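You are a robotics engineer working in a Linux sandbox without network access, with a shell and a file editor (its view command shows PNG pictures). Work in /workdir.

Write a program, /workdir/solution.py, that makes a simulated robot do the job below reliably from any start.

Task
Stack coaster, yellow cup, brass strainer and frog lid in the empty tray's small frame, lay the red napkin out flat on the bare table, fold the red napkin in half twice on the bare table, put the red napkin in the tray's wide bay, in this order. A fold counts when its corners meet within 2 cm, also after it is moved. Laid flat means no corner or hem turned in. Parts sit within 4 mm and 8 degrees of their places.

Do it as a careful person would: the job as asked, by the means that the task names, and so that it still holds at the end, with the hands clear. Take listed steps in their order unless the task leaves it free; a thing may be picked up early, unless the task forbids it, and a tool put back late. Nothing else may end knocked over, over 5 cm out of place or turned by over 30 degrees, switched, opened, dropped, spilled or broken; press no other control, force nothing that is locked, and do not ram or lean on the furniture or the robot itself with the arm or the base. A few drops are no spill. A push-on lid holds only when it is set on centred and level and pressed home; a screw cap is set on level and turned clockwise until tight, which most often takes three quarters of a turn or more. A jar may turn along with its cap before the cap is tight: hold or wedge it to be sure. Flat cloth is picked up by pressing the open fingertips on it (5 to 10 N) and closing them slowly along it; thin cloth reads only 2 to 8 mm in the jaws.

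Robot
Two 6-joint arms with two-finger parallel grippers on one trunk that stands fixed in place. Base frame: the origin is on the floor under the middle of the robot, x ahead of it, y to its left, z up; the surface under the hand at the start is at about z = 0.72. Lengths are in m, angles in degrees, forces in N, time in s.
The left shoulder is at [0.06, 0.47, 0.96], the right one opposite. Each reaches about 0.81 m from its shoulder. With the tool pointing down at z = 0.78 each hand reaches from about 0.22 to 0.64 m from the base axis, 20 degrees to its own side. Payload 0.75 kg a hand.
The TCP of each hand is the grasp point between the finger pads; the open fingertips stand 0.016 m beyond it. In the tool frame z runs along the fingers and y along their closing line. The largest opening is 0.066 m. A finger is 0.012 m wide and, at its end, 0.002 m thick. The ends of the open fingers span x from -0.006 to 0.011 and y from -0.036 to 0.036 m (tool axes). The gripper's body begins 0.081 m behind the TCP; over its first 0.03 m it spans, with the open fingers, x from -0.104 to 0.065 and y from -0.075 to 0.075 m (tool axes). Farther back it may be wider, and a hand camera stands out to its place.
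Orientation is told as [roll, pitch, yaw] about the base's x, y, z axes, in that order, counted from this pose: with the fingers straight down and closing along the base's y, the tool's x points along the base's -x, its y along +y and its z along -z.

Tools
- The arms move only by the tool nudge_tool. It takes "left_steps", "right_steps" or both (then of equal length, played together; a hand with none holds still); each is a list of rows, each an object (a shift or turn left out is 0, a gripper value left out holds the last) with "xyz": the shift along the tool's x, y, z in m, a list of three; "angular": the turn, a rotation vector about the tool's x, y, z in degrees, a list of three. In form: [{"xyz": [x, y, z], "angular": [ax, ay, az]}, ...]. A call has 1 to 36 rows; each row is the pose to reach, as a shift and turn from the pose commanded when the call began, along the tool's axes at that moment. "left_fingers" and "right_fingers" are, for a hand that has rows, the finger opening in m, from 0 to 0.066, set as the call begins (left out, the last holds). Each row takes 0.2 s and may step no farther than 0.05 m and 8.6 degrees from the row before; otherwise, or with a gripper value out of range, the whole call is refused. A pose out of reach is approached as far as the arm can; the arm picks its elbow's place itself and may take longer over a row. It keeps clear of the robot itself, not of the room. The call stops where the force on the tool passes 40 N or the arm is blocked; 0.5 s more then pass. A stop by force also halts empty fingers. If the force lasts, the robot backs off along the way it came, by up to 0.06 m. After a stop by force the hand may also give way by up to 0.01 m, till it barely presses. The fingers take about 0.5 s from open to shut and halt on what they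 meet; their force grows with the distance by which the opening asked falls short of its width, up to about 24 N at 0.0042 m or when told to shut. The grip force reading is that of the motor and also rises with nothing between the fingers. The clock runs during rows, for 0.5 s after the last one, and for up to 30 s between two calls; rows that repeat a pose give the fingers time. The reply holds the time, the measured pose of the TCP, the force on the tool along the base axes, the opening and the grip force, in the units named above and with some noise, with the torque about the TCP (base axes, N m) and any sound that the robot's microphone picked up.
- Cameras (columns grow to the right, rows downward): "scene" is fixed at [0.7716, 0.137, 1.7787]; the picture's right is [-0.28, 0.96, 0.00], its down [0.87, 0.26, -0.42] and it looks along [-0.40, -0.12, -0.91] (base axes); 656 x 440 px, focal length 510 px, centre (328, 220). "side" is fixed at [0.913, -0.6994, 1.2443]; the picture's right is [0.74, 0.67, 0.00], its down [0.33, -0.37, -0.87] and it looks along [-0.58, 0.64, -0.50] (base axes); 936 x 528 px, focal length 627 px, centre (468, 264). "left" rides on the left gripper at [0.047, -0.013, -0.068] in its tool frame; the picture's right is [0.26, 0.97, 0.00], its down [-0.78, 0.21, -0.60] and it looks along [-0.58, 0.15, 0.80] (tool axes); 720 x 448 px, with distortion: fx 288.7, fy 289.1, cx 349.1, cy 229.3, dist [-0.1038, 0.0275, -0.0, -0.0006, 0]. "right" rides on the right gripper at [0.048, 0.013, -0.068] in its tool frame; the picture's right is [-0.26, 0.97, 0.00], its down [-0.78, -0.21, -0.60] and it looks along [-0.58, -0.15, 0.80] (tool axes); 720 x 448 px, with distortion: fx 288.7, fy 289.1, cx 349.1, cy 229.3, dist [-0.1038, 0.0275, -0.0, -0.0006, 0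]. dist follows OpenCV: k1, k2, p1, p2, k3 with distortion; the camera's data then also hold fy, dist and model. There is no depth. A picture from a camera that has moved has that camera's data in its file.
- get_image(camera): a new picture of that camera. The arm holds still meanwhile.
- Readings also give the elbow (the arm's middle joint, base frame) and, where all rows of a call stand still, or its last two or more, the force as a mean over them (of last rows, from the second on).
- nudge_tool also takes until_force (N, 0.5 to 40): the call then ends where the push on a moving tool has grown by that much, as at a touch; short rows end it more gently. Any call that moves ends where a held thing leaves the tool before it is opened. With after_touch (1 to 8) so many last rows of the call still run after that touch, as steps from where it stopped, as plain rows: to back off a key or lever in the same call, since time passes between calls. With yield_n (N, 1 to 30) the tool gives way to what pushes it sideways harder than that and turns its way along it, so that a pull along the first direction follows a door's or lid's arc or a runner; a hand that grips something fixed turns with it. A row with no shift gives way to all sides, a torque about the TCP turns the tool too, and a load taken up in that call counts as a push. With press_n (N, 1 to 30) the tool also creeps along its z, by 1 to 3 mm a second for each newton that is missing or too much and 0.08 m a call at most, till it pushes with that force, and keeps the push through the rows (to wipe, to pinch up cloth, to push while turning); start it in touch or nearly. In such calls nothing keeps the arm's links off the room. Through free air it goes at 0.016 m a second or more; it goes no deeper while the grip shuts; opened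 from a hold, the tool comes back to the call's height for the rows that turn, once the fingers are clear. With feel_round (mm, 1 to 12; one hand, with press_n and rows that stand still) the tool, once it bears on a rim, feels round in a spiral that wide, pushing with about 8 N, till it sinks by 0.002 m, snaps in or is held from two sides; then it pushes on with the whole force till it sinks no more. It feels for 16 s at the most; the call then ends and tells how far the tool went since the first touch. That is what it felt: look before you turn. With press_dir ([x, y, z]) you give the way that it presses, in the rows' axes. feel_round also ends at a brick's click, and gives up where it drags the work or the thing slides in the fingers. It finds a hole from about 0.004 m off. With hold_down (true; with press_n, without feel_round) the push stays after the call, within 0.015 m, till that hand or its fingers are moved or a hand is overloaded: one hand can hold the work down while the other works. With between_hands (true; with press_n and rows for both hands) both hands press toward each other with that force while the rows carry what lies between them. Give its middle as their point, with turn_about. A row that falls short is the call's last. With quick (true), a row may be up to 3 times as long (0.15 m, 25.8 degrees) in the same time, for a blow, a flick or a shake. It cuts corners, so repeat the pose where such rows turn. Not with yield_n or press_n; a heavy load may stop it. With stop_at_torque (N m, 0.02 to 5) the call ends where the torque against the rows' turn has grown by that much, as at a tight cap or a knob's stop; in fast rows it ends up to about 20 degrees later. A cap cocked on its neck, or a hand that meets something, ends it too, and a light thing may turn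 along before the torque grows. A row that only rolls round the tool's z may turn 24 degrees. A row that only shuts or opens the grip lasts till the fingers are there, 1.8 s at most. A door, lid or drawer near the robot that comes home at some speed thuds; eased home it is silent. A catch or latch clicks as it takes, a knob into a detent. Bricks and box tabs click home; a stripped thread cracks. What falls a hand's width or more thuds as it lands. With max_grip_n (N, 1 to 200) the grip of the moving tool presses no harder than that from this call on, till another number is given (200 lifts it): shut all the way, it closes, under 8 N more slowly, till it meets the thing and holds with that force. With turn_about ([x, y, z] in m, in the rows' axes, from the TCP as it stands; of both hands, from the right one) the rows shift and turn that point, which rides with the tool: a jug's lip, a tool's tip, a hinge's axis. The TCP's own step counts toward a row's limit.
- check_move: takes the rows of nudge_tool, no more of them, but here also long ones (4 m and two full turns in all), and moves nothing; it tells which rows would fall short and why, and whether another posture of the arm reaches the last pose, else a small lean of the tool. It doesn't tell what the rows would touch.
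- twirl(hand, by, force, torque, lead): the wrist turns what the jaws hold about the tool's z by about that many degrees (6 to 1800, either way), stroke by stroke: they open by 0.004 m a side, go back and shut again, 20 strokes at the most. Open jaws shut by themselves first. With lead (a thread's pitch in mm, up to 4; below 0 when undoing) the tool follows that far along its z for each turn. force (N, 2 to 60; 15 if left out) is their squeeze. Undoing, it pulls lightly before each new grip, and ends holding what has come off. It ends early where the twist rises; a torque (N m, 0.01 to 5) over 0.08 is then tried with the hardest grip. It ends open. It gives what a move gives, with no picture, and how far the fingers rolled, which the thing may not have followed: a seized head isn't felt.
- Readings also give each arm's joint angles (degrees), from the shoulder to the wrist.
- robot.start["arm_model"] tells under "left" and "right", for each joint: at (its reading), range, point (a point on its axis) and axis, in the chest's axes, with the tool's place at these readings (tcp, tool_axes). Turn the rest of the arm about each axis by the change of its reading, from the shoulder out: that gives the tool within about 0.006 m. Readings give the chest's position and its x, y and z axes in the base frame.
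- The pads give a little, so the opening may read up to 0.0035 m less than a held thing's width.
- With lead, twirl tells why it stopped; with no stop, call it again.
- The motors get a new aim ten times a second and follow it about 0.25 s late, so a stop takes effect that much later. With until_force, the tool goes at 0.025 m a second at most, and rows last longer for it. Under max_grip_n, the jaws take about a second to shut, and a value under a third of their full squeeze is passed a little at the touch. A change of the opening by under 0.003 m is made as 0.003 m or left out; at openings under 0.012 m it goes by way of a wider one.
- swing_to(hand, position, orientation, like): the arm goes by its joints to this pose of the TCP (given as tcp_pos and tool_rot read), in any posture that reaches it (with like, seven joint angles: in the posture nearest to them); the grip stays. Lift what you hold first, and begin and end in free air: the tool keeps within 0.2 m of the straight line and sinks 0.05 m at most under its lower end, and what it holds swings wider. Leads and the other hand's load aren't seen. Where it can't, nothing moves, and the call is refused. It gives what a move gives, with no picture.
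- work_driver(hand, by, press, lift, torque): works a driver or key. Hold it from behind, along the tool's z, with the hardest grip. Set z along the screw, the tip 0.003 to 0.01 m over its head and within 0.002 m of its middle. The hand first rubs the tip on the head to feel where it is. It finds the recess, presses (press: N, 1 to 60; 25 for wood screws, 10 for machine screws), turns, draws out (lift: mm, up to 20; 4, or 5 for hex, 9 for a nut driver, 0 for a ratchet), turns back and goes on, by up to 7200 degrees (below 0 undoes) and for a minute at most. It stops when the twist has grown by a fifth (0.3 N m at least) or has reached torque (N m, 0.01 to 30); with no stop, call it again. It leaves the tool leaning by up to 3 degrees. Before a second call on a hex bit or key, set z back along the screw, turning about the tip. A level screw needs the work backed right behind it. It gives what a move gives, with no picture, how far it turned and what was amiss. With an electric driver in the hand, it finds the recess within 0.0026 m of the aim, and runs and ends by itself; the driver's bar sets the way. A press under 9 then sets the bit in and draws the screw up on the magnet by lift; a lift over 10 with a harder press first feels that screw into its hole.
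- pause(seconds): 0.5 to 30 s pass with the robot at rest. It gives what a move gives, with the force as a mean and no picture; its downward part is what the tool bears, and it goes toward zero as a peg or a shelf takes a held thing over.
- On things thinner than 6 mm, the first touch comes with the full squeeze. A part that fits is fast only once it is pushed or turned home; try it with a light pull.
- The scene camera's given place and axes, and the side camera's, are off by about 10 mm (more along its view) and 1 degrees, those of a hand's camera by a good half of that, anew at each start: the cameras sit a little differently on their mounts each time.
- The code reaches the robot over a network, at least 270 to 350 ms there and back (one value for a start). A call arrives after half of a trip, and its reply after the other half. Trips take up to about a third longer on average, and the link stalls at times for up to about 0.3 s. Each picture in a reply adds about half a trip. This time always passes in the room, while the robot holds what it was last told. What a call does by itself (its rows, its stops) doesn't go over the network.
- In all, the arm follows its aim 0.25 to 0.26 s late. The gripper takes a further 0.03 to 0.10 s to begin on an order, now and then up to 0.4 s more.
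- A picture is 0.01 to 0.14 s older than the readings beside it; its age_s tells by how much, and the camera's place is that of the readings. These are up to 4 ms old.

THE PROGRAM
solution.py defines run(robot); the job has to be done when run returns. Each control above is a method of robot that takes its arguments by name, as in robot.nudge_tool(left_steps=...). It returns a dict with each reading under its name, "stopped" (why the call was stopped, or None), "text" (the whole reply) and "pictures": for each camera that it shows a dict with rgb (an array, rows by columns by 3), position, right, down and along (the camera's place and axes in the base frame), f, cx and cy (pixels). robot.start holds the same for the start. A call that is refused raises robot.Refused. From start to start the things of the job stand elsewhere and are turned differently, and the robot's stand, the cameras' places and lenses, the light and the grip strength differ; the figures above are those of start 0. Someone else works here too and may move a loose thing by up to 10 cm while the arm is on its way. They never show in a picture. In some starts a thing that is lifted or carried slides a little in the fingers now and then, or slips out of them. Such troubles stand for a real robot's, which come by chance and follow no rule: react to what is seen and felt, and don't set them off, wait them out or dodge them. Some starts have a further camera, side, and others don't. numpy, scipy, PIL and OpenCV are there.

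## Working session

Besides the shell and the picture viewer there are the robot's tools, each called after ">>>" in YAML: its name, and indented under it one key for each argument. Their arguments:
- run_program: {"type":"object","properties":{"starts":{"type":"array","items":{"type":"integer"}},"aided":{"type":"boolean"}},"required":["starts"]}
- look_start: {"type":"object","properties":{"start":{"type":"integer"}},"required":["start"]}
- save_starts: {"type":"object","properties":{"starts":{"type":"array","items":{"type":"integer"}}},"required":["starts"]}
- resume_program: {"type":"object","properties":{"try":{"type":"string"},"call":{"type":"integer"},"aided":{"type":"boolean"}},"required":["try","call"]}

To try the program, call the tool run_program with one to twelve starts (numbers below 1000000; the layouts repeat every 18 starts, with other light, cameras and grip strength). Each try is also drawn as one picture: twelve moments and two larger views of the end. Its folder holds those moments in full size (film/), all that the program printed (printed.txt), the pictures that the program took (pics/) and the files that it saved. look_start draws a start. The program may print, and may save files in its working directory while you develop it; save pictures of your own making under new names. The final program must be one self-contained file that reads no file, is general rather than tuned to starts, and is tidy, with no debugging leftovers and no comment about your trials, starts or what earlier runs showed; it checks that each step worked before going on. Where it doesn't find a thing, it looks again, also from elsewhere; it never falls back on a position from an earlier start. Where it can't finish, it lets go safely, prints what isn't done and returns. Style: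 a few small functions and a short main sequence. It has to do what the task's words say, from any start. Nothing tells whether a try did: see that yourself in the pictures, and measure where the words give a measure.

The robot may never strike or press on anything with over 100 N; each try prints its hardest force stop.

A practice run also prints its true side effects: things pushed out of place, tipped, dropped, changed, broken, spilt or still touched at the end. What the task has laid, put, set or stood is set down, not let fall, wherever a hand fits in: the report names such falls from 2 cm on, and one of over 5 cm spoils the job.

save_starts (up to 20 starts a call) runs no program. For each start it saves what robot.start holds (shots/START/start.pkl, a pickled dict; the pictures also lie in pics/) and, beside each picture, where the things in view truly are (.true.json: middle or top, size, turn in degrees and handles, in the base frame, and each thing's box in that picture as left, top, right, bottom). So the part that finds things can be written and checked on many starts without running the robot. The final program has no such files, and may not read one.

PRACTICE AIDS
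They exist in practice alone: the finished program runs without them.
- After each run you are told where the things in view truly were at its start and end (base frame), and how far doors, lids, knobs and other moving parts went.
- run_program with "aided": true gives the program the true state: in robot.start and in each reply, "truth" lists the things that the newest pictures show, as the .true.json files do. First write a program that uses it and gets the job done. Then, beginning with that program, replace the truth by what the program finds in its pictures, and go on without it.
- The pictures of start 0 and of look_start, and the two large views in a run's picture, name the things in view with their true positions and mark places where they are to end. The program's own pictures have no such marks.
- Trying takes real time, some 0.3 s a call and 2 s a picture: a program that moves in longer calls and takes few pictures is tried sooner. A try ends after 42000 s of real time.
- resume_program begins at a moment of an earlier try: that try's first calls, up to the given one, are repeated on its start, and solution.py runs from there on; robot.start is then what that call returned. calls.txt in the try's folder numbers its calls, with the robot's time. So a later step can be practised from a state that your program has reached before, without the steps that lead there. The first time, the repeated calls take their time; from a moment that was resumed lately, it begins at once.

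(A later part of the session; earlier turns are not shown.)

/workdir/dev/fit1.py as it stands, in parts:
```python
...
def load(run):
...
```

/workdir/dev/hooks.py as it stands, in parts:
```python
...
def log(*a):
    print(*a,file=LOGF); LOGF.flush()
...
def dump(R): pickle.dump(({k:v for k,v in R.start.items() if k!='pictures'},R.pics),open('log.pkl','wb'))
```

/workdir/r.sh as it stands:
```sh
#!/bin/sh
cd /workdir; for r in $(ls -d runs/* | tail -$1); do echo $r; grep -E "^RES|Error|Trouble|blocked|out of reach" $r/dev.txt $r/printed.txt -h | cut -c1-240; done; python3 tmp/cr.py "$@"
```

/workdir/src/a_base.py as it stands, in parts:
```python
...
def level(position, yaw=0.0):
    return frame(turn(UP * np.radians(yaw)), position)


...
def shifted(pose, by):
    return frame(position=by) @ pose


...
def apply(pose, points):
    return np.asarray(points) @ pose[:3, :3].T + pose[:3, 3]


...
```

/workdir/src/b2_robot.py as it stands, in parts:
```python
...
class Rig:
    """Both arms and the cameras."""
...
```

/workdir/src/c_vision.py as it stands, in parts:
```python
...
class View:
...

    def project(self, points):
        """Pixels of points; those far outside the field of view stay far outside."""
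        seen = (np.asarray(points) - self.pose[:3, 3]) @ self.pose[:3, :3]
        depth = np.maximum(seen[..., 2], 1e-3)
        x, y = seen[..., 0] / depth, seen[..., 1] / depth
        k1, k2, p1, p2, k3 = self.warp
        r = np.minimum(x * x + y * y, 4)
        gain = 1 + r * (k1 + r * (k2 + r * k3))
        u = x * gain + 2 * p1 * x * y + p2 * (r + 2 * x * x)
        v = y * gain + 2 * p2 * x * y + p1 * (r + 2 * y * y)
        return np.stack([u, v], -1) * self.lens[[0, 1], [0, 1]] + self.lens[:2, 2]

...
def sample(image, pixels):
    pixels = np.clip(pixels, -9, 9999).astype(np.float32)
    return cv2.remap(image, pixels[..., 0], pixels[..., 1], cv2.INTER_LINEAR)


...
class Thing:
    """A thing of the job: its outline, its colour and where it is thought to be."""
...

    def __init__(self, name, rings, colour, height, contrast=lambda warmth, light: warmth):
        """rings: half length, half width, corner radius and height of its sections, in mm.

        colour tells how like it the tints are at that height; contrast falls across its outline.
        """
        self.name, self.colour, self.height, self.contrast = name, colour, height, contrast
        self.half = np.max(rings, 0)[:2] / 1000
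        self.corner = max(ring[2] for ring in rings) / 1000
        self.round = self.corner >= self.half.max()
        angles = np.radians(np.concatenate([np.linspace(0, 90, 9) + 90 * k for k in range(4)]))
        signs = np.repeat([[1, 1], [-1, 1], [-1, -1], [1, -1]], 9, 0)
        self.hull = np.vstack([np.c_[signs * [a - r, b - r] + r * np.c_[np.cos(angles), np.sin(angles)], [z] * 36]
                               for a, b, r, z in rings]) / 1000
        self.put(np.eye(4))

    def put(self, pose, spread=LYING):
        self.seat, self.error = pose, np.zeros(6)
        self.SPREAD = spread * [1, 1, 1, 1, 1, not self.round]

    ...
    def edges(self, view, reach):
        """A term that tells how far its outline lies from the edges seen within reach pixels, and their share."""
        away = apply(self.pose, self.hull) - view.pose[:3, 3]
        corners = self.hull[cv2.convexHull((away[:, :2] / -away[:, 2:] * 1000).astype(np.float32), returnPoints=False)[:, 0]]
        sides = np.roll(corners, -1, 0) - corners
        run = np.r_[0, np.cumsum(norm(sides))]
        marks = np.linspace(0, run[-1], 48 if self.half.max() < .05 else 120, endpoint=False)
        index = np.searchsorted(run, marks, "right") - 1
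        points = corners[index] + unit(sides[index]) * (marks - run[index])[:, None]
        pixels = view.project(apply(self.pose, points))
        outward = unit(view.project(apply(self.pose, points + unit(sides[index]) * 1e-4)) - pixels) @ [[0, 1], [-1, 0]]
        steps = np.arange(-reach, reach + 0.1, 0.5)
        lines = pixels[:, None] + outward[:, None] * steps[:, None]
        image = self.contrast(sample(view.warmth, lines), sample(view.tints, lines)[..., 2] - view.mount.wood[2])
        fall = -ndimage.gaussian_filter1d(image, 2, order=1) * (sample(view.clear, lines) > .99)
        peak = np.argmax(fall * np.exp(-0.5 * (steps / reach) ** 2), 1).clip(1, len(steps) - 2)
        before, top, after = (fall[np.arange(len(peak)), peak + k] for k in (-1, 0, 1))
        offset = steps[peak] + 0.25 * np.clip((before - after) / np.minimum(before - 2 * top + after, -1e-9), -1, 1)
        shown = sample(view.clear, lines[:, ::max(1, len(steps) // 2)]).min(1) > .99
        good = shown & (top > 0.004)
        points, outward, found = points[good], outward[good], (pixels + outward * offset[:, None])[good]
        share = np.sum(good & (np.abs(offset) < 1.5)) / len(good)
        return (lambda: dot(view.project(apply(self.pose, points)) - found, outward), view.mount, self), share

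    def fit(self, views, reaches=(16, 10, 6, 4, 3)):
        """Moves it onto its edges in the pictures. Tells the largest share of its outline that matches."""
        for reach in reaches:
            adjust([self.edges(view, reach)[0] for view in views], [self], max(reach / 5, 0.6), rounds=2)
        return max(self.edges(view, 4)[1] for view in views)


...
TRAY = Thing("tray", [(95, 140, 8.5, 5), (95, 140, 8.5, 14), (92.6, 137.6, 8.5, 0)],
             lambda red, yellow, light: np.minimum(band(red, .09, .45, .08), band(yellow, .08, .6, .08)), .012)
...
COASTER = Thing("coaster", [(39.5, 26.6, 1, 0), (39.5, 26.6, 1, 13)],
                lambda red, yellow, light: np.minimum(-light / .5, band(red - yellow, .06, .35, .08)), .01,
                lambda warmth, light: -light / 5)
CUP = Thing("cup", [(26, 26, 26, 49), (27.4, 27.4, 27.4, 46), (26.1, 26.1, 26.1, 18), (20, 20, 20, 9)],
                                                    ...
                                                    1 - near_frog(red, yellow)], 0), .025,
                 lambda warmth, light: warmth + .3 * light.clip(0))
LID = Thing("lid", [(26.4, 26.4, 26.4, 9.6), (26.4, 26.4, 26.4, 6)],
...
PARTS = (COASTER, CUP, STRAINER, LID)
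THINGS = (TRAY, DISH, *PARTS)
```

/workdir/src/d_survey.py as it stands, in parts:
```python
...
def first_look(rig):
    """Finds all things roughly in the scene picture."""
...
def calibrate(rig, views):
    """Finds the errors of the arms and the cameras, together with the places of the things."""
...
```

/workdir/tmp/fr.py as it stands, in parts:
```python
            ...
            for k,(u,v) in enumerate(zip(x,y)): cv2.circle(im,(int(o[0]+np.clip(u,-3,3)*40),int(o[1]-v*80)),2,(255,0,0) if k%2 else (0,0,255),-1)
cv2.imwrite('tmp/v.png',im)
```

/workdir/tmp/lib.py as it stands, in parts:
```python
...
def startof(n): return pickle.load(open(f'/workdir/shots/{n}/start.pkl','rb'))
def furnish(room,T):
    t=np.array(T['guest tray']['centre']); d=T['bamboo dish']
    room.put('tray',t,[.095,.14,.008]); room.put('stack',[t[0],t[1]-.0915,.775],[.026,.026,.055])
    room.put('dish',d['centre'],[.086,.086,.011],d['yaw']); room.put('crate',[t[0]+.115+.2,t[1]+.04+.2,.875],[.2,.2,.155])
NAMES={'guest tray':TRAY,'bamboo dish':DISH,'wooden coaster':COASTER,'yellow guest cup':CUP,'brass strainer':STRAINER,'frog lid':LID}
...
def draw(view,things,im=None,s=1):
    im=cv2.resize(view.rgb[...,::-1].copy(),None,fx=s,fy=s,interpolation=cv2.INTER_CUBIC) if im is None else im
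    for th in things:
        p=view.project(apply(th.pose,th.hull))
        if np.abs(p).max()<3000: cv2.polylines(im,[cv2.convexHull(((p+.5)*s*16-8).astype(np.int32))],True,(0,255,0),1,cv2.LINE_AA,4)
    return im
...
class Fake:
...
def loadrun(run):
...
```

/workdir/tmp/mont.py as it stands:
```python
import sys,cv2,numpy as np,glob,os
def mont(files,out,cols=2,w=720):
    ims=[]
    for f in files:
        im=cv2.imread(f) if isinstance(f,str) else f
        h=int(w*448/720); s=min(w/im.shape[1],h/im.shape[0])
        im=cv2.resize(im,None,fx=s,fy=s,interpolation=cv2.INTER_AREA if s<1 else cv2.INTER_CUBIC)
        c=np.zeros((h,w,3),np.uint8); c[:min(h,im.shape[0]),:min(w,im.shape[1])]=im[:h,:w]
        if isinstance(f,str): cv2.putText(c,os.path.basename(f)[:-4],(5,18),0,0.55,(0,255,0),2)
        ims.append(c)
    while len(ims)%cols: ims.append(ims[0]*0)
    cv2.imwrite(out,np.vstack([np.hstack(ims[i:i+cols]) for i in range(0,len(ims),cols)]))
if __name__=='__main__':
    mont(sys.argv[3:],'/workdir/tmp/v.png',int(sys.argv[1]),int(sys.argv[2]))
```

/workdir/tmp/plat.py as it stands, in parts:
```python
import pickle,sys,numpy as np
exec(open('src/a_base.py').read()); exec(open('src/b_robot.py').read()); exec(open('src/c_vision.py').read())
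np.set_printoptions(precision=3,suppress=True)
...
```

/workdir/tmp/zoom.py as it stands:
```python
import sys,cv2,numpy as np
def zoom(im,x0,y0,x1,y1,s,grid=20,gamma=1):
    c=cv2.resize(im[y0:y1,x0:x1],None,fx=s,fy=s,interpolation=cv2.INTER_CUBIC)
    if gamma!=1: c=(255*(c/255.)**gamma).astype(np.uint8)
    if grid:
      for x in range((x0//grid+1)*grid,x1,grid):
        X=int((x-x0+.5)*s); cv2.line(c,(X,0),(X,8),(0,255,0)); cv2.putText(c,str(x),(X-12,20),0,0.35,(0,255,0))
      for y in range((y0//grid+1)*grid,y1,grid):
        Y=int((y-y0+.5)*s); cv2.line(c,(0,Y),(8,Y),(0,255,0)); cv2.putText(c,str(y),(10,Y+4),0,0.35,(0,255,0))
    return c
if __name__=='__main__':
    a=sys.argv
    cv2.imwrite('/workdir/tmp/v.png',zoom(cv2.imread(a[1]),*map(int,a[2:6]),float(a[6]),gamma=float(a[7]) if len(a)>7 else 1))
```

```bash
cd /workdir && cat > tmp/fr2.py <<'E'
exec(open('tmp/lib.py').read())
np.set_printoptions(precision=2)
for s in (0,1,4):
    L=np.array(pickle.load(open(f'runs/071_start{s}/fr.pkl','rb'))); rig=Rig(Fake(startof(s)))
    for a in range(1):
        c,q=np.degrees(L[:60,a,0]),np.degrees(L[:60,a,1]); e=c-q; x=c[1:]-q[:-1]
        if s==0:
            for k in range(20,60): print(k,(c[k]-c[k-1]),q[k]-q[k-1],e[k])
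        X=np.c_[np.tanh(x/.5),x,np.ones(len(x))]
        W=np.linalg.lstsq(X,e[1:],rcond=None)[0]; print(W.T, (e[1:]-X@W).std(0))
E
python3 tmp/fr2.py
```

```text
20 [ 0.45  0.64 -0.05  0.13 -0.43 -1.94] [ 0.17 -0.02 -0.21  0.17 -0.01 -1.94] [ 0.16 -0.32  0.11 -0.27 -0.46  0.21]
21 [ 0.75  0.78  0.15 -0.51 -0.58 -0.44] [ 0.64  0.07 -0.06 -0.22 -0.39 -0.32] [ 0.27  0.39  0.33 -0.56 -0.65  0.09]
22 [ 0.95 -1.5  -0.15  1.39  1.76  0.61] [ 0.97 -0.11  0.04  0.89  0.93  0.51] [ 0.25 -1.    0.14 -0.06  0.19  0.19]
23 [ 0.24  1.35  0.06 -2.04 -0.69 -0.59] [ 0.35 -0.02  0.01 -1.89 -0.25 -0.16] [ 0.15  0.37  0.18 -0.22 -0.26 -0.23]
24 [-0.62  0.17  0.11 -0.21 -0.96  2.09] [-0.32  0.1  -0.08 -0.23 -1.1   1.72] [-0.15  0.45  0.38 -0.21 -0.12  0.14]
25 [-0.94 -0.34  0.94  1.14  0.86 -0.93] [-0.85 -0.    0.7   0.86  0.72 -0.46] [-0.24  0.11  0.62  0.07  0.02 -0.33]
26 [ 0.82 -0.72 -0.38  1.08  0.54  0.02] [ 0.49 -0.05  0.2   1.05  0.73 -0.27] [ 0.09 -0.56  0.04  0.09 -0.17 -0.04]
27 [-0.61 -0.46  0.58 -2.16 -1.39 -1.21] [-0.3  -0.11  0.03 -1.83 -0.92 -1.03] [-0.22 -0.91  0.6  -0.24 -0.64 -0.23]
28 [0.91 0.16 0.4  1.88 0.26 1.31] [ 0.6  -0.09  0.51  1.64 -0.25  1.17] [ 0.09 -0.65  0.49  0.   -0.13 -0.08]
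29 [-1.28  1.56 -1.27  0.2   0.81 -0.78] [-1.22  0.26 -0.36  0.51  0.42 -1.05] [ 0.04  0.65 -0.42 -0.31  0.27  0.2 ]
30 [ 1.49 -1.74  1.32 -0.24  0.98  0.87] [ 1.34 -0.19  0.51 -0.08  0.98  0.7 ] [ 0.19 -0.91  0.39 -0.47  0.27  0.36]
31 [-1.51  0.72 -0.68 -0.92 -1.92  0.72] [-1.25  0.02 -0.07 -1.01 -1.42  0.99] [-0.07 -0.21 -0.22 -0.38 -0.23  0.1 ]
32 [-0.02  0.3  -0.38  0.45  0.31 -2.08] [-0.    0.   -0.53  0.16  0.16 -1.73] [-0.08  0.09 -0.07 -0.09 -0.08 -0.25]
33 [ 1.48 -0.03 -0.27 -0.79  1.67  2.07] [ 1.23 -0.06 -0.16 -0.36  1.21  1.33] [ 0.18  0.13 -0.18 -0.52  0.39  0.49]
34 [-0.99 -0.28  1.68 -0.28 -0.8  -2.22] [-0.87  0.03  1.09 -0.26 -0.22 -2.25] [ 0.05 -0.18  0.41 -0.55 -0.19  0.51]
35 [ 0.67  0.21 -1.34  1.29 -0.73  1.14] [ 0.37 -0.04 -0.69  0.91 -0.55  1.36] [ 0.36  0.07 -0.24 -0.16 -0.37  0.3 ]
36 [-0.5   0.86  0.54 -0.35  1.35 -0.76] [-0.02  0.39 -0.   -0.21  0.86 -0.37] [-0.13  0.54  0.31 -0.3   0.12 -0.09]
37 [ 0.58 -0.58 -0.53  0.85 -0.03  0.06] [ 0.51  0.1  -0.06  0.34  0.13  0.19] [-0.05 -0.14 -0.16  0.21 -0.05 -0.23]
38 [-0.39  0.89 -1.01 -1.81 -0.33  0.42] [-0.4   0.31 -1.05 -1.07 -0.24 -0.05] [-0.04  0.44 -0.12 -0.53 -0.13  0.24]
39 [ 0.37 -0.49  1.93  0.26 -0.22  0.98] [ 0.12  0.02  1.43 -0.05 -0.35  0.72] [ 0.22 -0.07  0.38 -0.21 -0.01  0.49]
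40 [ 0.39 -0.08 -0.24 -0.48 -0.21  0.28] [ 0.46  0.02 -0.11 -0.37  0.12  0.69] [ 0.15 -0.17  0.26 -0.32 -0.35  0.08]
41 [-0.29  0.06  0.28  0.43  0.37 -0.36] [ 0.09 -0.05  0.06  0.27  0.33 -0.29] [-0.23 -0.06  0.47 -0.16 -0.3   0.01]
42 [-0.42 -0.19 -0.24  0.25 -0.14 -0.41] [-0.56  0.04 -0.06  0.27 -0.06 -0.23] [-0.1  -0.29  0.28 -0.19 -0.39 -0.17]
43 [ 0.39  0.23 -0.09 -0.02 -0.03  0.37] [ 0.08 -0.04  0.05  0.09 -0.5   0.04] [ 0.21 -0.02  0.14 -0.3   0.08  0.16]
44 [-0.09  0.19 -0.17  0.11  0.23 -0.37] [ 0.04 -0.    0.   -0.09  0.35 -0.01] [ 0.08  0.17 -0.03 -0.1  -0.04 -0.2 ]
45 [0.44 0.4  0.21 0.18 0.22 0.07] [ 0.33  0.16 -0.02  0.26  0.08 -0.13] [ 0.18  0.42  0.2  -0.18  0.1   0.  ]
46 [-0.32  0.32 -0.2   0.14 -0.14 -0.29] [ 0.01  0.29 -0.03  0.08  0.07 -0.33] [-0.15  0.45  0.03 -0.12 -0.12  0.05]
47 [ 0.02 -0.37  0.02  0.04 -0.   -0.29] [ 0.02  0.03 -0.02  0.   -0.01 -0.08] [-0.15  0.05  0.08 -0.08 -0.11 -0.16]
48 [ 0.23 -0.02  0.29 -0.14  0.04 -0.13] [ 0.02 -0.03  0.03 -0.09  0.06 -0.02] [ 0.05  0.06  0.34 -0.13 -0.13 -0.27]
49 [ 0.39 -0.23  0.49 -0.11 -0.   -0.32] [ 0.38  0.05  0.18 -0.02  0.03 -0.4 ] [ 0.06 -0.21  0.65 -0.23 -0.16 -0.19]
50 [-0.26 -0.46  0.27  0.45 -0.27 -0.34] [ 0.   -0.06  0.21  0.08 -0.07 -0.04] [-0.2  -0.61  0.71  0.14 -0.37 -0.49]
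51 [ 0.36  0.42  0.44  0.09  0.   -0.46] [ 0.14  0.06  0.44  0.22 -0.04 -0.79] [ 0.02 -0.26  0.7   0.01 -0.33 -0.16]
52 [ 0.26 -0.34 -0.3  -0.21  0.11  0.34] [ 0.21 -0.    0.05  0.   -0.18  0.31] [ 0.07 -0.59  0.35 -0.21 -0.05 -0.14]
53 [-0.28 -0.   -0.4   0.01  0.29  0.5 ] [-0.   -0.02  0.01  0.    0.03  0.4 ] [-0.21 -0.58 -0.06 -0.2   0.21 -0.04]
54 [ 0.3   0.39  0.48 -0.13 -0.25 -0.39] [ 0.01 -0.05 -0.01 -0.1   0.24 -0.44] [ 0.08 -0.14  0.43 -0.23 -0.28  0.01]
55 [ 0.13  0.32  0.43 -0.34  0.32  0.28] [ 0.08 -0.01  0.16 -0.37 -0.    0.42] [ 0.13  0.19  0.7  -0.2   0.05 -0.13]
56 [-0.37 -0.02 -0.14  0.04  0.1   0.14] [-0.03  0.03  0.02  0.08  0.02 -0.09] [-0.2   0.15  0.54 -0.24  0.13  0.09]
57 [-0.07 -0.22  0.15  0.45  0.3  -0.21] [ 0.05  0.01  0.22  0.25 -0.   -0.01] [-0.31 -0.08  0.47 -0.04  0.44 -0.11]
58 [-0.07 -0.23 -0.16  0.49  0.46 -0.42] [ 0.02 -0.05  0.07  0.16  0.55 -0.1 ] [-0.4  -0.26  0.25  0.29  0.34 -0.42]
59 [-0.17 -0.18  0.29 -0.18  0.24 -0.13] [-0.37  0.02 -0.05  0.3   0.86 -0.7 ] [-0.19 -0.46  0.59 -0.19 -0.29  0.15]
[[ 0.28  0.05 -0.02 -0.04 -0.17  0.08 -0.12 -0.01 -0.02  0.01  0.15 -0.05  0.01]
 [ 0.02  0.4   0.01  0.03 -0.09  0.01 -0.02  0.35  0.02 -0.03  0.09 -0.01 -0.05]
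 [-0.09  0.02  0.44 -0.09 -0.03 -0.09  0.06 -0.07 -0.08  0.08 -0.02  0.04  0.12]
 [-0.02 -0.01 -0.04  0.23  0.08 -0.09  0.04 -0.01  0.1  -0.03 -0.08  0.05 -0.18]
 [-0.08  0.09 -0.04  0.02  0.11  0.26  0.06 -0.03  0.1   0.    0.17 -0.13 -0.06]
 [ 0.01  0.01 -0.16 -0.22 -0.07  0.17 -0.01 -0.    0.09  0.15  0.09 -0.04  0.04]] [0.08 0.08 0.11 0.1  0.14 0.17]
[[ 0.23 -0.01  0.01 -0.13 -0.09  0.03 -0.06  0.02 -0.    0.08  0.06 -0.01  0.  ]
 [ 0.04  0.36  0.08  0.03 -0.15 -0.02 -0.03  0.36 -0.04 -0.04  0.12  0.02 -0.1 ]
 [-0.07 -0.04  0.16  0.01  0.01  0.01  0.09 -0.01  0.23  0.06 -0.07 -0.06  0.18]
 [ 0.09 -0.07 -0.06  0.39 -0.09 -0.02 -0.05  0.05  0.07 -0.13  0.08 -0.   -0.07]
 [-0.01  0.05  0.05  0.01  0.1  -0.03 -0.02 -0.02 -0.   -0.02  0.17  0.06 -0.18]
 [-0.13  0.13 -0.01 -0.19 -0.02  0.15  0.07 -0.03  0.03  0.14 -0.01  0.02  0.04]] [0.09 0.12 0.16 0.13 0.15 0.16]
[[ 0.29 -0.03  0.01  0.05  0.05 -0.05 -0.1   0.07 -0.02 -0.08 -0.04  0.04 -0.  ]
 [ 0.06  0.43  0.08  0.06 -0.09  0.04 -0.04  0.3  -0.07 -0.06  0.06 -0.04 -0.07]
 [-0.06 -0.02  0.44  0.04 -0.05  0.1   0.05  0.04  0.07 -0.02  0.02 -0.08  0.1 ]
 [-0.07 -0.03 -0.01  0.21 -0.04  0.15  0.03  0.02  0.08  0.04  0.02 -0.1  -0.05]
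 [-0.02  0.17 -0.13 -0.12  0.11 -0.18 -0.   -0.23  0.1   0.06  0.09  0.13 -0.07]
 [ 0.1   0.09 -0.   -0.03  0.09  0.08 -0.06 -0.08 -0.03 -0.02 -0.09  0.07  0.02]] [0.09 0.11 0.12 0.09 0.16 0.15]
```

```bash
cd /workdir
cat > tmp/c70.py <<'E'
exec(open('tmp/lib.py').read().replace('def furnish','def furnish0'))
import sys
for run in sys.argv[1:]:
    rig,V,T=loadrun(run)
    class F:
        def look(s): return V[0]
    first_look(F()); r=calibrate(rig,V[:15])
    pickle.dump(([a.error for a in (*rig.arms,rig.stand)],[th.pose for th in THINGS]),open(run+'/cal.pkl','wb')); print(run,r)
E
python3 tmp/c70.py runs/070_start0 runs/070_start1 & python3 tmp/c70.py runs/070_start2 runs/070_start12; wait; python3 - <<'E'
import pickle
start,P=pickle.load(open('/workdir/runs/070_start0/log.pkl','rb'))
for t in P[17][4][:3]: print(t)
E
```

```text
runs/070_start2 0.6804245283018868
runs/070_start12 0.6641975308641974
runs/070_start0 0.6268518518518519
runs/070_start1 0.6931752873563218
{'name': 'wooden coaster', 'centre': [0.387, 0.228, 0.761], 'size': [0.054, 0.08, 0.017], 'yaw': -90.0, 'tilt': 1, 'foot_top_z': [0.752, 0.77]}
{'name': 'yellow guest cup', 'centre': [0.587, 0.156, 0.745], 'size': [0.055, 0.055, 0.05], 'yaw': 103.0, 'tilt': 0, 'foot_top_z': [0.72, 0.77]}
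{'name': 'brass strainer', 'centre': [0.428, 0.124, 0.736], 'size': [0.052, 0.052, 0.032], 'yaw': 94.0, 'tilt': 0, 'foot_top_z': [0.72, 0.752]}
```

```bash
cd /workdir && python3 - <<'E'
import re
s=open('src/c_vision.py').read()
s=s.replace("contrast=lambda warmth, light: warmth):","contrast=lambda warmth, *tints: warmth):")
s=s.replace("image = self.contrast(sample(view.warmth, lines), sample(view.tints, lines)[..., 2] - view.mount.wood[2])",
"image = self.contrast(sample(view.warmth, lines), *np.moveaxis(sample(view.tints, lines) - view.mount.wood, -1, 0))")
s=s.replace("lambda warmth, light: -light / 5)","lambda warmth, red, yellow, light: -light / 5)")
s=s.replace("lambda warmth, light: warmth + .3 * light.clip(0))","lambda warmth, red, yellow, light: warmth + .3 * light.clip(0))")
s=s.replace('''    def project(self, points):''','''    def without(self, *things):
        """The same picture with these things masked."""
        view = copy.copy(self)
        view.clear = self.clear.copy()
        for thing in things:
            pixels = self.project(apply(thing.pose, thing.hull * [1.1, 1.1, 1])).astype(np.int32)
            cv2.fillConvexPoly(view.clear, cv2.convexHull(pixels), 0)
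        return view

    def project(self, points):''')
open('src/c_vision.py','w').write(s)
E
cat > tmp/h70.py <<'E'
exec(open('tmp/lib.py').read().replace('def furnish','def furnish0'))
import re
np.set_printoptions(precision=1)
TN={v:k for k,v in NAMES.items()}
def tf(v,th): t=v.T[TN[th]]; return np.array([*t['centre'][:2],t['centre'][2]-t['size'][2]/2])
if len(sys.argv)>1: exec(sys.argv[1])
ims=[]; rng=np.random.default_rng(0); ALL={}
for run in ('runs/070_start0','runs/070_start1','runs/070_start2','runs/070_start12'):
    rig,V,T=loadrun(run); E,P=pickle.load(open(run+'/cal.pkl','rb'))
    for a,e in zip((*rig.arms,rig.stand),E): a.error=e
    off=P[0][:3,3]-tf(V[0],TRAY); txt=open(run+'/dev.txt').read()
    for v in V[15:]:
        m=re.search(rf'#{v.n} pic.*\nRES   inhand',txt)
        if not m: continue
        name=re.findall(r'RES take (\w+)',txt[:m.start()])[-1]; th=[p for p in PARTS if p.name==name][0]
        TRAY.put(level(tf(v,TRAY)+off+rng.normal(0,.002,3),v.T['guest tray']['yaw']+90),np.array([.006,.006,.003,.01,.01,.03]))
        th.put(level(tf(v,th)+off+rng.normal(0,.0015,3),v.T[TN[th]]['yaw']+90),np.array([.004,.004,.003,.04,.04,.03]))
        s1=th.fit([v],(24,16,10,6,4,3)); s2=TRAY.fit([v.without(th)],(24,16,10,6,4,3))
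        d=(th.place-TRAY.place-tf(v,th)+tf(v,TRAY))*1000
        print(run[-2:],v.n,name,round(s1,2),round(s2,2),'rel',d,'tray',(TRAY.place-tf(v,TRAY)-off)*1000,np.degrees(TRAY.error[3:]),'part',np.degrees(th.error[3:]),v.T[TN[th]]['tilt'],'h',round((tf(v,th)[2]-.72)*1000))
        ALL.setdefault(name,[]).append(d); ims.append(draw(v,[TRAY,th]))
for k,d in ALL.items(): print(k,np.mean(d,0),np.std(d,0))
cv2.imwrite('tmp/v.png',np.vstack([np.hstack([ims[i],ims[j]]) for i,j in((1,9),(19,-5),(-3,-1))]))
E
python3 tmp/h70.py
```

```text
t0 37 coaster 0.69 0.2 rel [ 0.4 -0.3  0.4] tray [-0.1  0.6  0.3] [-0.2  0.   0. ] part [0.1 0.3 0.3] 1 h 33
t0 39 coaster 0.6 0.18 rel [-2.4  0.6  3.1] tray [ 2.4  0.2 -1.7] [-0.1 -0.   0. ] part [-0.   1.6  0. ] 1 h 20
t0 63 coaster 0.54 0.09 rel [ 0.2 -0.   2.8] tray [-0.4  0.4  0. ] [ 0.  -0.1 -0.2] part [-1.5 -2.9 -0.5] 0 h 29
t0 65 coaster 0.56 0.17 rel [-0.9 -0.5 -0.2] tray [0.3 0.4 0.3] [-0.  -0.  -0.2] part [0.5 3.5 0.2] 4 h 20
t0 87 coaster 0.48 0.2 rel [-1.7 -3.3  3.7] tray [0.7 0.7 0.2] [-0.  -0.  -0.2] part [ 0.5  2.1 -0.2] 3 h 25
t0 89 coaster 0.65 0.18 rel [-0.  -0.3  1.1] tray [0.8 0.7 0. ] [-0.1 -0.1 -0.2] part [-1.1 -3.6 -0.2] 4 h 17
t0 129 coaster 0.35 0.09 rel [-0.1  0.1  2.9] tray [-0.4  0.3  0.2] [-0.1  0.  -0.4] part [ 1.4 -0.6 -0.5] 11 h 33
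t0 131 coaster 0.29 0.08 rel [-0.4  1.5  1.3] tray [ 0.3 -0.2  0.3] [ 0.   0.1 -0.5] part [ 2.3 -1.8 -0.5] 11 h 25
t1 36 coaster 0.46 0.18 rel [-3.7 -0.9 -0.6] tray [3.1 0.6 0.5] [-0.1  0.3  0.7] part [-1.6  1.8 -1.2] 0 h 30
t1 38 coaster 0.5 0.2 rel [ 2.6 -0.8 -1.4] tray [-2.6  0.8  0.4] [-0.   0.3  0.7] part [-0.8  0.6 -1. ] 2 h 26
t1 62 coaster 0.54 0.22 rel [ 1.2  1.2 -1.9] tray [-0.4 -0.   1.2] [-0.1  0.1  0.1] part [0.1 2.3 0.1] 4 h 32
t1 64 coaster 0.56 0.22 rel [ 0.4 -0.5  0.4] tray [ 0.4 -0.2  0.9] [0.2 0.1 0.3] part [0.6 4.  1.3] 2 h 23
t1 88 coaster 0.44 0.12 rel [ 2.2 -2.6 -2.2] tray [-1.5  1.6  2.3] [0.1 0.1 0.1] part [-0.3  2.   1.3] 7 h 30
t1 90 coaster 0.58 0.19 rel [ 1.9 -1.1 -0.4] tray [-0.2  0.8  1. ] [0.1 0.  0.3] part [-1.5 -1.6  0.8] 2 h 19
t1 111 coaster 0.56 0.2 rel [ 0.9 -2.2  1.4] tray [-0.8  1.   1.2] [-0.1  0.   0.8] part [-0.1  4.9  1.5] 3 h 29
t1 113 coaster 0.58 0.2 rel [ 1.8 -0.7  0.2] tray [-0.7  1.1  1.2] [ 0. -0.  1.] part [-0.5 -0.5  0.7] 2 h 18
t1 136 coaster 0.46 0.2 rel [-3.7 -1.4  5.1] tray [-0.7  0.5  0.7] [ 0.2 -0.   0.9] part [-0.7 -0.2 -0.2] 1 h 28
t1 138 coaster 0.73 0.17 rel [ 1.9 -0.4 -0.3] tray [-1.   0.6  1.2] [0.  0.1 0.8] part [ 0.1 -1.1  0.8] 1 h 16
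t2 57 coaster 0.56 0.07 rel [ 2.8 -3.2  1.7] tray [-4.   1.5 -0.4] [ 0.   0.  -0.2] part [0.6 1.1 0.3] 0 h 35
t2 59 coaster 0.62 0.12 rel [-1.5 -0.2  0.4] tray [0.7 0.4 0.7] [-0.1  0.1 -0.4] part [-0.6 -1.7 -1.2] 1 h 23
t2 83 coaster 0.6 0.12 rel [-1.9 -0.4  1.8] tray [0.9 0.6 0.1] [ 0.   0.  -0.4] part [-0.2 -0.9 -0.6] 6 h 34
t2 85 coaster 0.42 0.17 rel [-1.  -1.3  2. ] tray [0.1 1.1 0.2] [-0.1 -0.1 -0.3] part [ 2.2  3.2 -0.3] 6 h 19
t2 109 coaster 0.48 0.06 rel [-1.7 -1.   5.9] tray [ 0.3  2.3 -0.4] [-0.   0.  -0.2] part [1.1 3.1 1.1] 4 h 31
t2 111 coaster 0.29 0.17 rel [-0.4 -4.7  4.5] tray [-0.8  1.3  0.5] [-0.1 -0.  -0.4] part [0.7 0.1 0.5] 7 h 15
12 50 coaster 0.6 0.13 rel [-5.1 -0.7  4.3] tray [ 4.  -0.2 -1.4] [ 0.1 -0.1 -0.5] part [ 0.2 -0.4 -0.6] 1 h 33
12 52 coaster 0.52 0.19 rel [-4.7  0.8  1.8] tray [ 3.9 -0.1 -0.7] [-0.1 -0.1 -0.5] part [-0.   0.7 -0.5] 0 h 18
12 76 coaster 0.65 0.22 rel [-9.9 -1.9  6.4] tray [ 4.   0.  -1.7] [-0.  -0.1 -0.2] part [-0.7 -1.9 -1.8] 1 h 31
12 78 coaster 0.48 0.18 rel [-0.9 -2.3 -2.9] tray [0.5 0.9 1.7] [-0.1  0.  -0.3] part [ 0.5 -1.1 -0.4] 2 h 16
12 101 cup 0.58 0.2 rel [-1.5  0.9  0.8] tray [-0.5  0.6  1.2] [ 0.1  0.1 -1. ] part [-0.2 -0.6  0. ] 0 h 32
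12 103 cup 0.56 0.2 rel [-4.9  2.5  2. ] tray [ 3.3 -2.  -1.9] [ 0.1 -0.  -1. ] part [-1.1 -0.1  0. ] 4 h 25
12 126 cup 0.48 0.22 rel [-1.6  0.1  1.3] tray [0.  0.7 0.9] [ 0.1  0.  -0.8] part [1.  1.6 0. ] 7 h 28
12 128 cup 0.46 0.21 rel [-1.4 -0.5 -0.3] tray [-0.1  0.8  1. ] [ 0.1  0.  -0.9] part [0.3 1.7 0. ] 10 h 25
12 152 cup 0.46 0.18 rel [-1.5 -0.6  1. ] tray [0.7 0.5 0.3] [ 0.1 -0.1 -0.6] part [ 0.7 -0.4  0. ] 1 h 36
12 154 cup 0.6 0.21 rel [-2.5 -0.2  2.8] tray [ 1.2  0.4 -0.1] [ 0.1 -0.1 -0.8] part [0.5 0.2 0. ] 2 h 23
12 178 strainer 0.67 0.3 rel [-1.6 -0.3  0.2] tray [0.8 0.4 0.7] [ 0.   0.1 -0.9] part [-0.1  0.5  0. ] 1 h 86
12 180 strainer 0.54 0.27 rel [-1.7 -0.2  0.7] tray [1.2 0.6 0.7] [ 0.   0.1 -0.7] part [ 1.6 -1.7  0. ] 2 h 75
coaster [-0.9 -0.9  1.5] [2.7 1.4 2.4]
cup [-2.2  0.4  1.3] [1.2 1.1 1. ]
strainer [-1.7 -0.2  0.4] [0.1 0.1 0.2]
```

View /workdir/tmp/v.png

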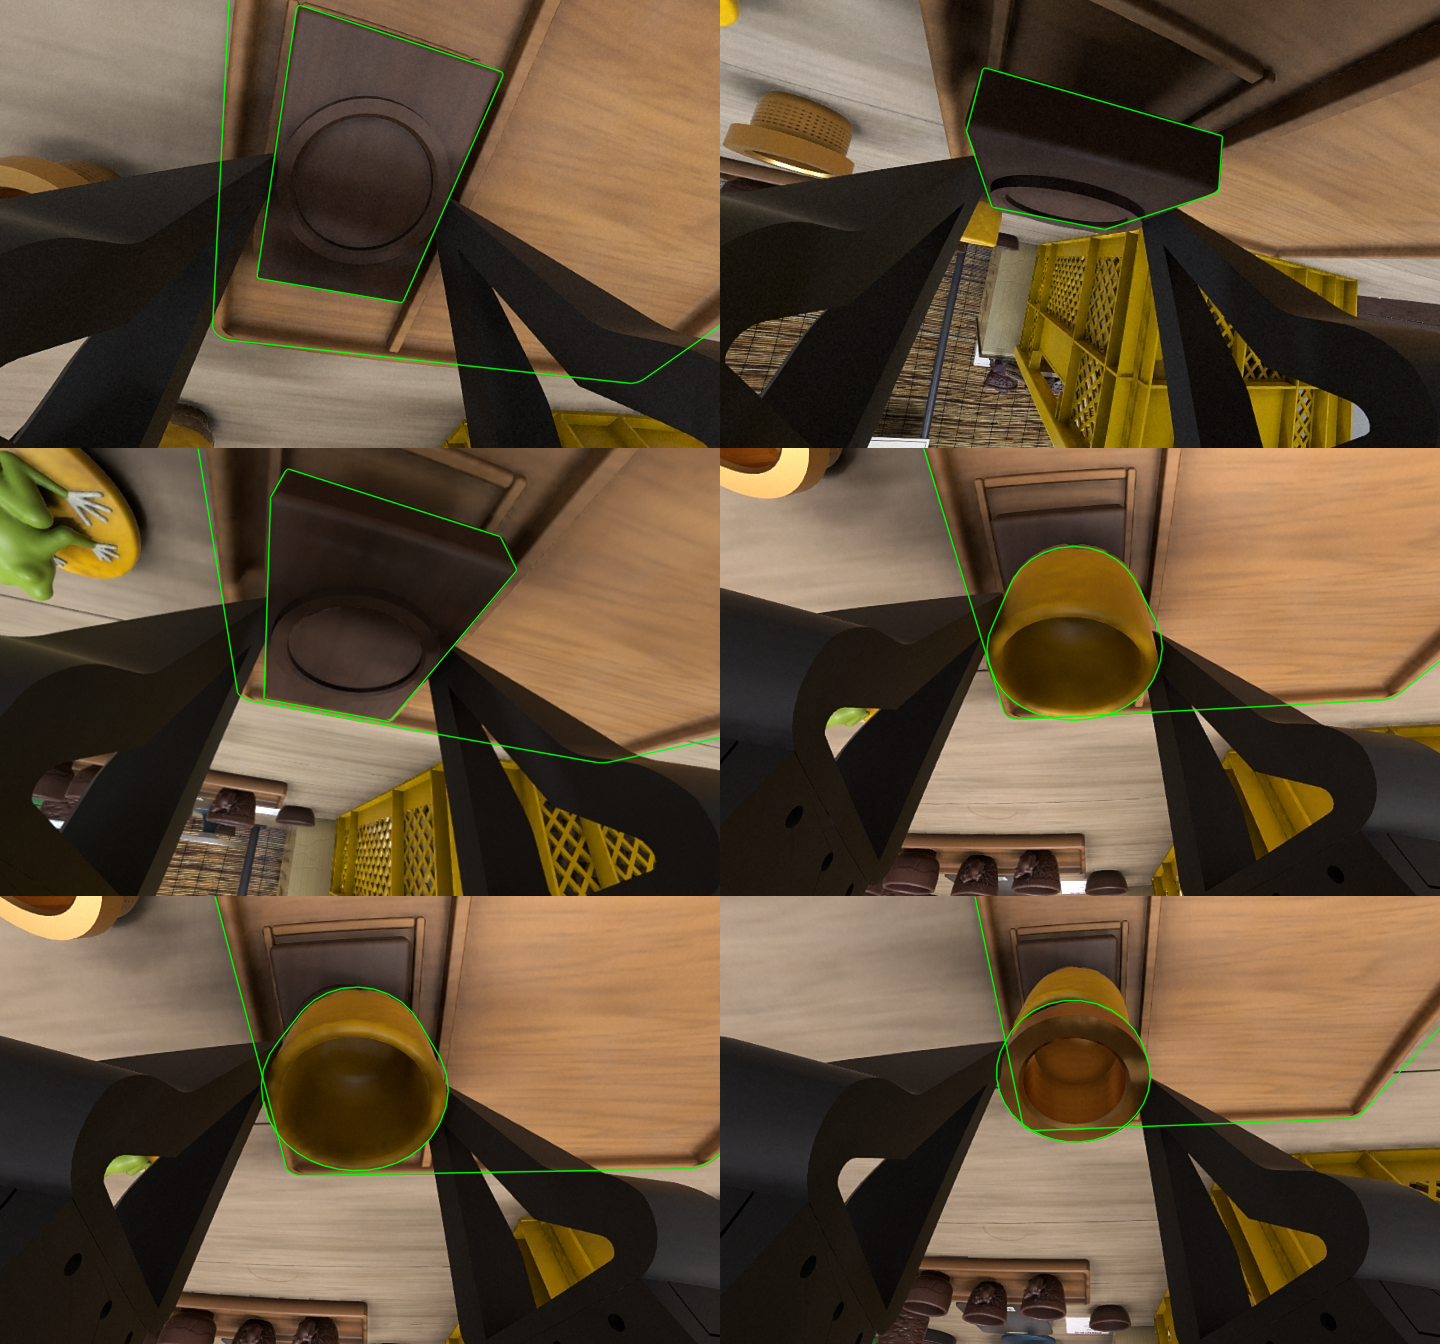

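```bash
cd /workdir && cat > tmp/h71.py <<'E'
exec(open('tmp/lib.py').read().replace('def furnish','def furnish0'))
import re
np.set_printoptions(precision=1)
TN={v:k for k,v in NAMES.items()}
def tf(v,th): t=v.T[TN[th]]; return np.array([*t['centre'][:2],t['centre'][2]-t['size'][2]/2])
D=[]
for run in ('runs/070_start0','runs/070_start1','runs/070_start2','runs/070_start12'):
    rig,V,T=loadrun(run); E,P=pickle.load(open(run+'/cal.pkl','rb'))
    for a,e in zip((*rig.arms,rig.stand),E): a.error=e
    off=P[0][:3,3]-tf(V[0],TRAY); txt=open(run+'/dev.txt').read()
    for v in V[15:]:
        m=re.search(rf'#{v.n} pic.*\nRES   (inhand|there)',txt)
        if not m: continue
        name=re.findall(r'RES take (\w+)',txt[:m.start()])[-1] if m.group(1)=='inhand' else re.findall(r'RES (?:take|drag) (\w+)',txt[m.start():])[0]
        th=[p for p in PARTS if p.name==name][0] if name in [p.name for p in PARTS] else COASTER
        if TN[th] in v.T: D.append((th,m.group(1),v,level(tf(v,th)+off,v.T[TN[th]]['yaw']+90),v.T[TN[th]]['tilt']))
def trial(th,model,kinds=('inhand','there'),maxtilt=2,spread=np.array([.004,.004,.003,.04,.04,.03]),ims=None):
    rng=np.random.default_rng(0); out=[]
    for kind in kinds:
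        R=[]
        for t,k,v,pose,tilt in D:
            if t is not th or k!=kind or tilt>maxtilt: continue
            model.put(shifted(pose,rng.normal(0,.0015,3)),spread); s=model.fit([v],(20,12,8,5,3))
            R.append(np.r_[(model.place-pose[:3,3])*1000,np.degrees(model.error[3:5]),s*10])
            if ims is not None: ims.append(draw(v,[model]))
        out.append(f'{kind} n{len(R)} {np.mean(R,0)} sd {np.std(R,0)[:5]}')
    return ' | '.join(out)
def coaster(e=2.5,H=13,c=2.5,ring=24,L=40,W=27,con=lambda w,r,y,l:-l/5):
    k=.293*e
    return Thing('c',[(L-d,W-d,max(c-d,.1),z) for d,z in((e,0),(k,k),(0,e),(0,H-e),(k,H-k),(e,H))]+[(ring,ring,ring,17)],None,.01,con)
if __name__=='__main__':
    print('old',trial(COASTER,COASTER))
    for nm,con in dict(light=lambda w,r,y,l:-l/5,mix=lambda w,r,y,l:-l/8+(r-y)/4,mix2=lambda w,r,y,l:-l/12+(r-y)/2.5,chroma=lambda w,r,y,l:(r-y)/2).items():
        for e,H in((1.5,13),(2.5,13),(2.5,14)):
            print(nm,e,H,trial(COASTER,coaster(e,H,e,con=con)))
E
python3 tmp/h71.py; python3 tmp/zoom.py runs/070_start2/pics/$(ls runs/070_start2/pics | grep left.png | sed -n 14p) 200 0 560 300 3 0.6
```

```text
old inhand n16 [ 0.  -0.   1.1 -0.3  0.4  5.8] sd [0.9 0.7 1.  0.8 1.4] | there n25 [-1.2 -0.2  2.6 -0.   0.6  9.1] sd [1.2 1.1 1.9 0.4 1.1]
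light 1.5 13 inhand n16 [ 0.1  0.4  1.2 -0.   0.9  5.8] sd [0.9 1.1 1.3 0.6 1.6] | there n25 [-0.9 -0.1  2.4 -0.1  0.4  9.2] sd [1.2 1.1 1.9 0.4 1. ]
light 2.5 13 inhand n16 [-0.1  0.2  1.5 -0.   0.4  5.9] sd [1.1 0.8 1.4 0.5 1.4] | there n25 [-1.3 -0.1  3.3 -0.1  0.2  9.1] sd [1.2 1.1 1.9 0.4 1. ]
light 2.5 14 inhand n16 [-0.1  0.4  0.9 -0.3  0.6  5.7] sd [1.  1.5 1.2 0.6 1.5] | there n25 [-1.2 -0.1  2.4 -0.   0.4  9.1] sd [1.2 1.1 1.9 0.3 1. ]
mix 1.5 13 inhand n16 [0.3 0.2 1.  0.  0.3 6.1] sd [0.9 0.6 0.8 0.5 1.2] | there n25 [-0.8 -0.1  2.1 -0.   0.4  9.2] sd [1.2 1.1 1.7 0.4 1. ]
mix 2.5 13 inhand n16 [-0.1  0.2  1.5 -0.1  0.2  6.1] sd [1.  0.6 1.2 0.4 1.2] | there n25 [-1.2 -0.1  3.  -0.1  0.2  9.2] sd [1.1 1.1 1.8 0.4 0.9]
mix 2.5 14 inhand n16 [ 0.1  0.3  0.8 -0.1  0.5  6.2] sd [0.9 0.5 0.9 0.4 1.4] | there n25 [-1.1 -0.1  2.1 -0.   0.5  9.2] sd [1.1 1.1 1.7 0.4 1. ]
mix2 1.5 13 inhand n16 [ 0.5  0.4  0.6 -0.1  0.1  6.7] sd [0.8 0.4 0.6 0.5 1.2] | there n25 [-0.6 -0.1  1.6 -0.   0.4  9.2] sd [1.  1.  1.3 0.3 0.9]
mix2 2.5 13 inhand n16 [ 0.   0.2  1.4 -0.1  0.3  6.4] sd [1.  0.4 0.7 0.4 1.2] | there n25 [-0.9 -0.   2.5 -0.1  0.2  9.2] sd [1.  1.  1.3 0.4 0.8]
mix2 2.5 14 inhand n16 [0.1 0.3 0.6 0.  0.5 6.7] sd [0.9 0.4 0.6 0.5 1.2] | there n25 [-0.8 -0.   1.6 -0.   0.5  9.2] sd [1.  1.  1.3 0.4 0.8]
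chroma 1.5 13 inhand n16 [0.6 0.4 0.3 0.1 0.  5.9] sd [0.9 0.5 0.6 0.8 1.1] | there n25 [ 0.2 -0.  -0.1 -0.1  0.   8.8] sd [1.1 1.1 0.8 0.5 0.7]
chroma 2.5 13 inhand n16 [ 0.3  0.4  1.  -0.1  0.   5.9] sd [1.  0.4 0.5 0.5 1. ] | there n25 [-0.2 -0.   0.9 -0.1 -0.1  8.7] sd [1.  1.  0.8 0.5 0.7]
chroma 2.5 14 inhand n16 [ 0.4  0.4  0.1 -0.1  0.3  6.1] sd [1.  0.4 0.5 0.5 1.1] | there n25 [-0.1 -0.  -0.  -0.1  0.1  8.7] sd [1.  1.  0.7 0.5 0.7]
```

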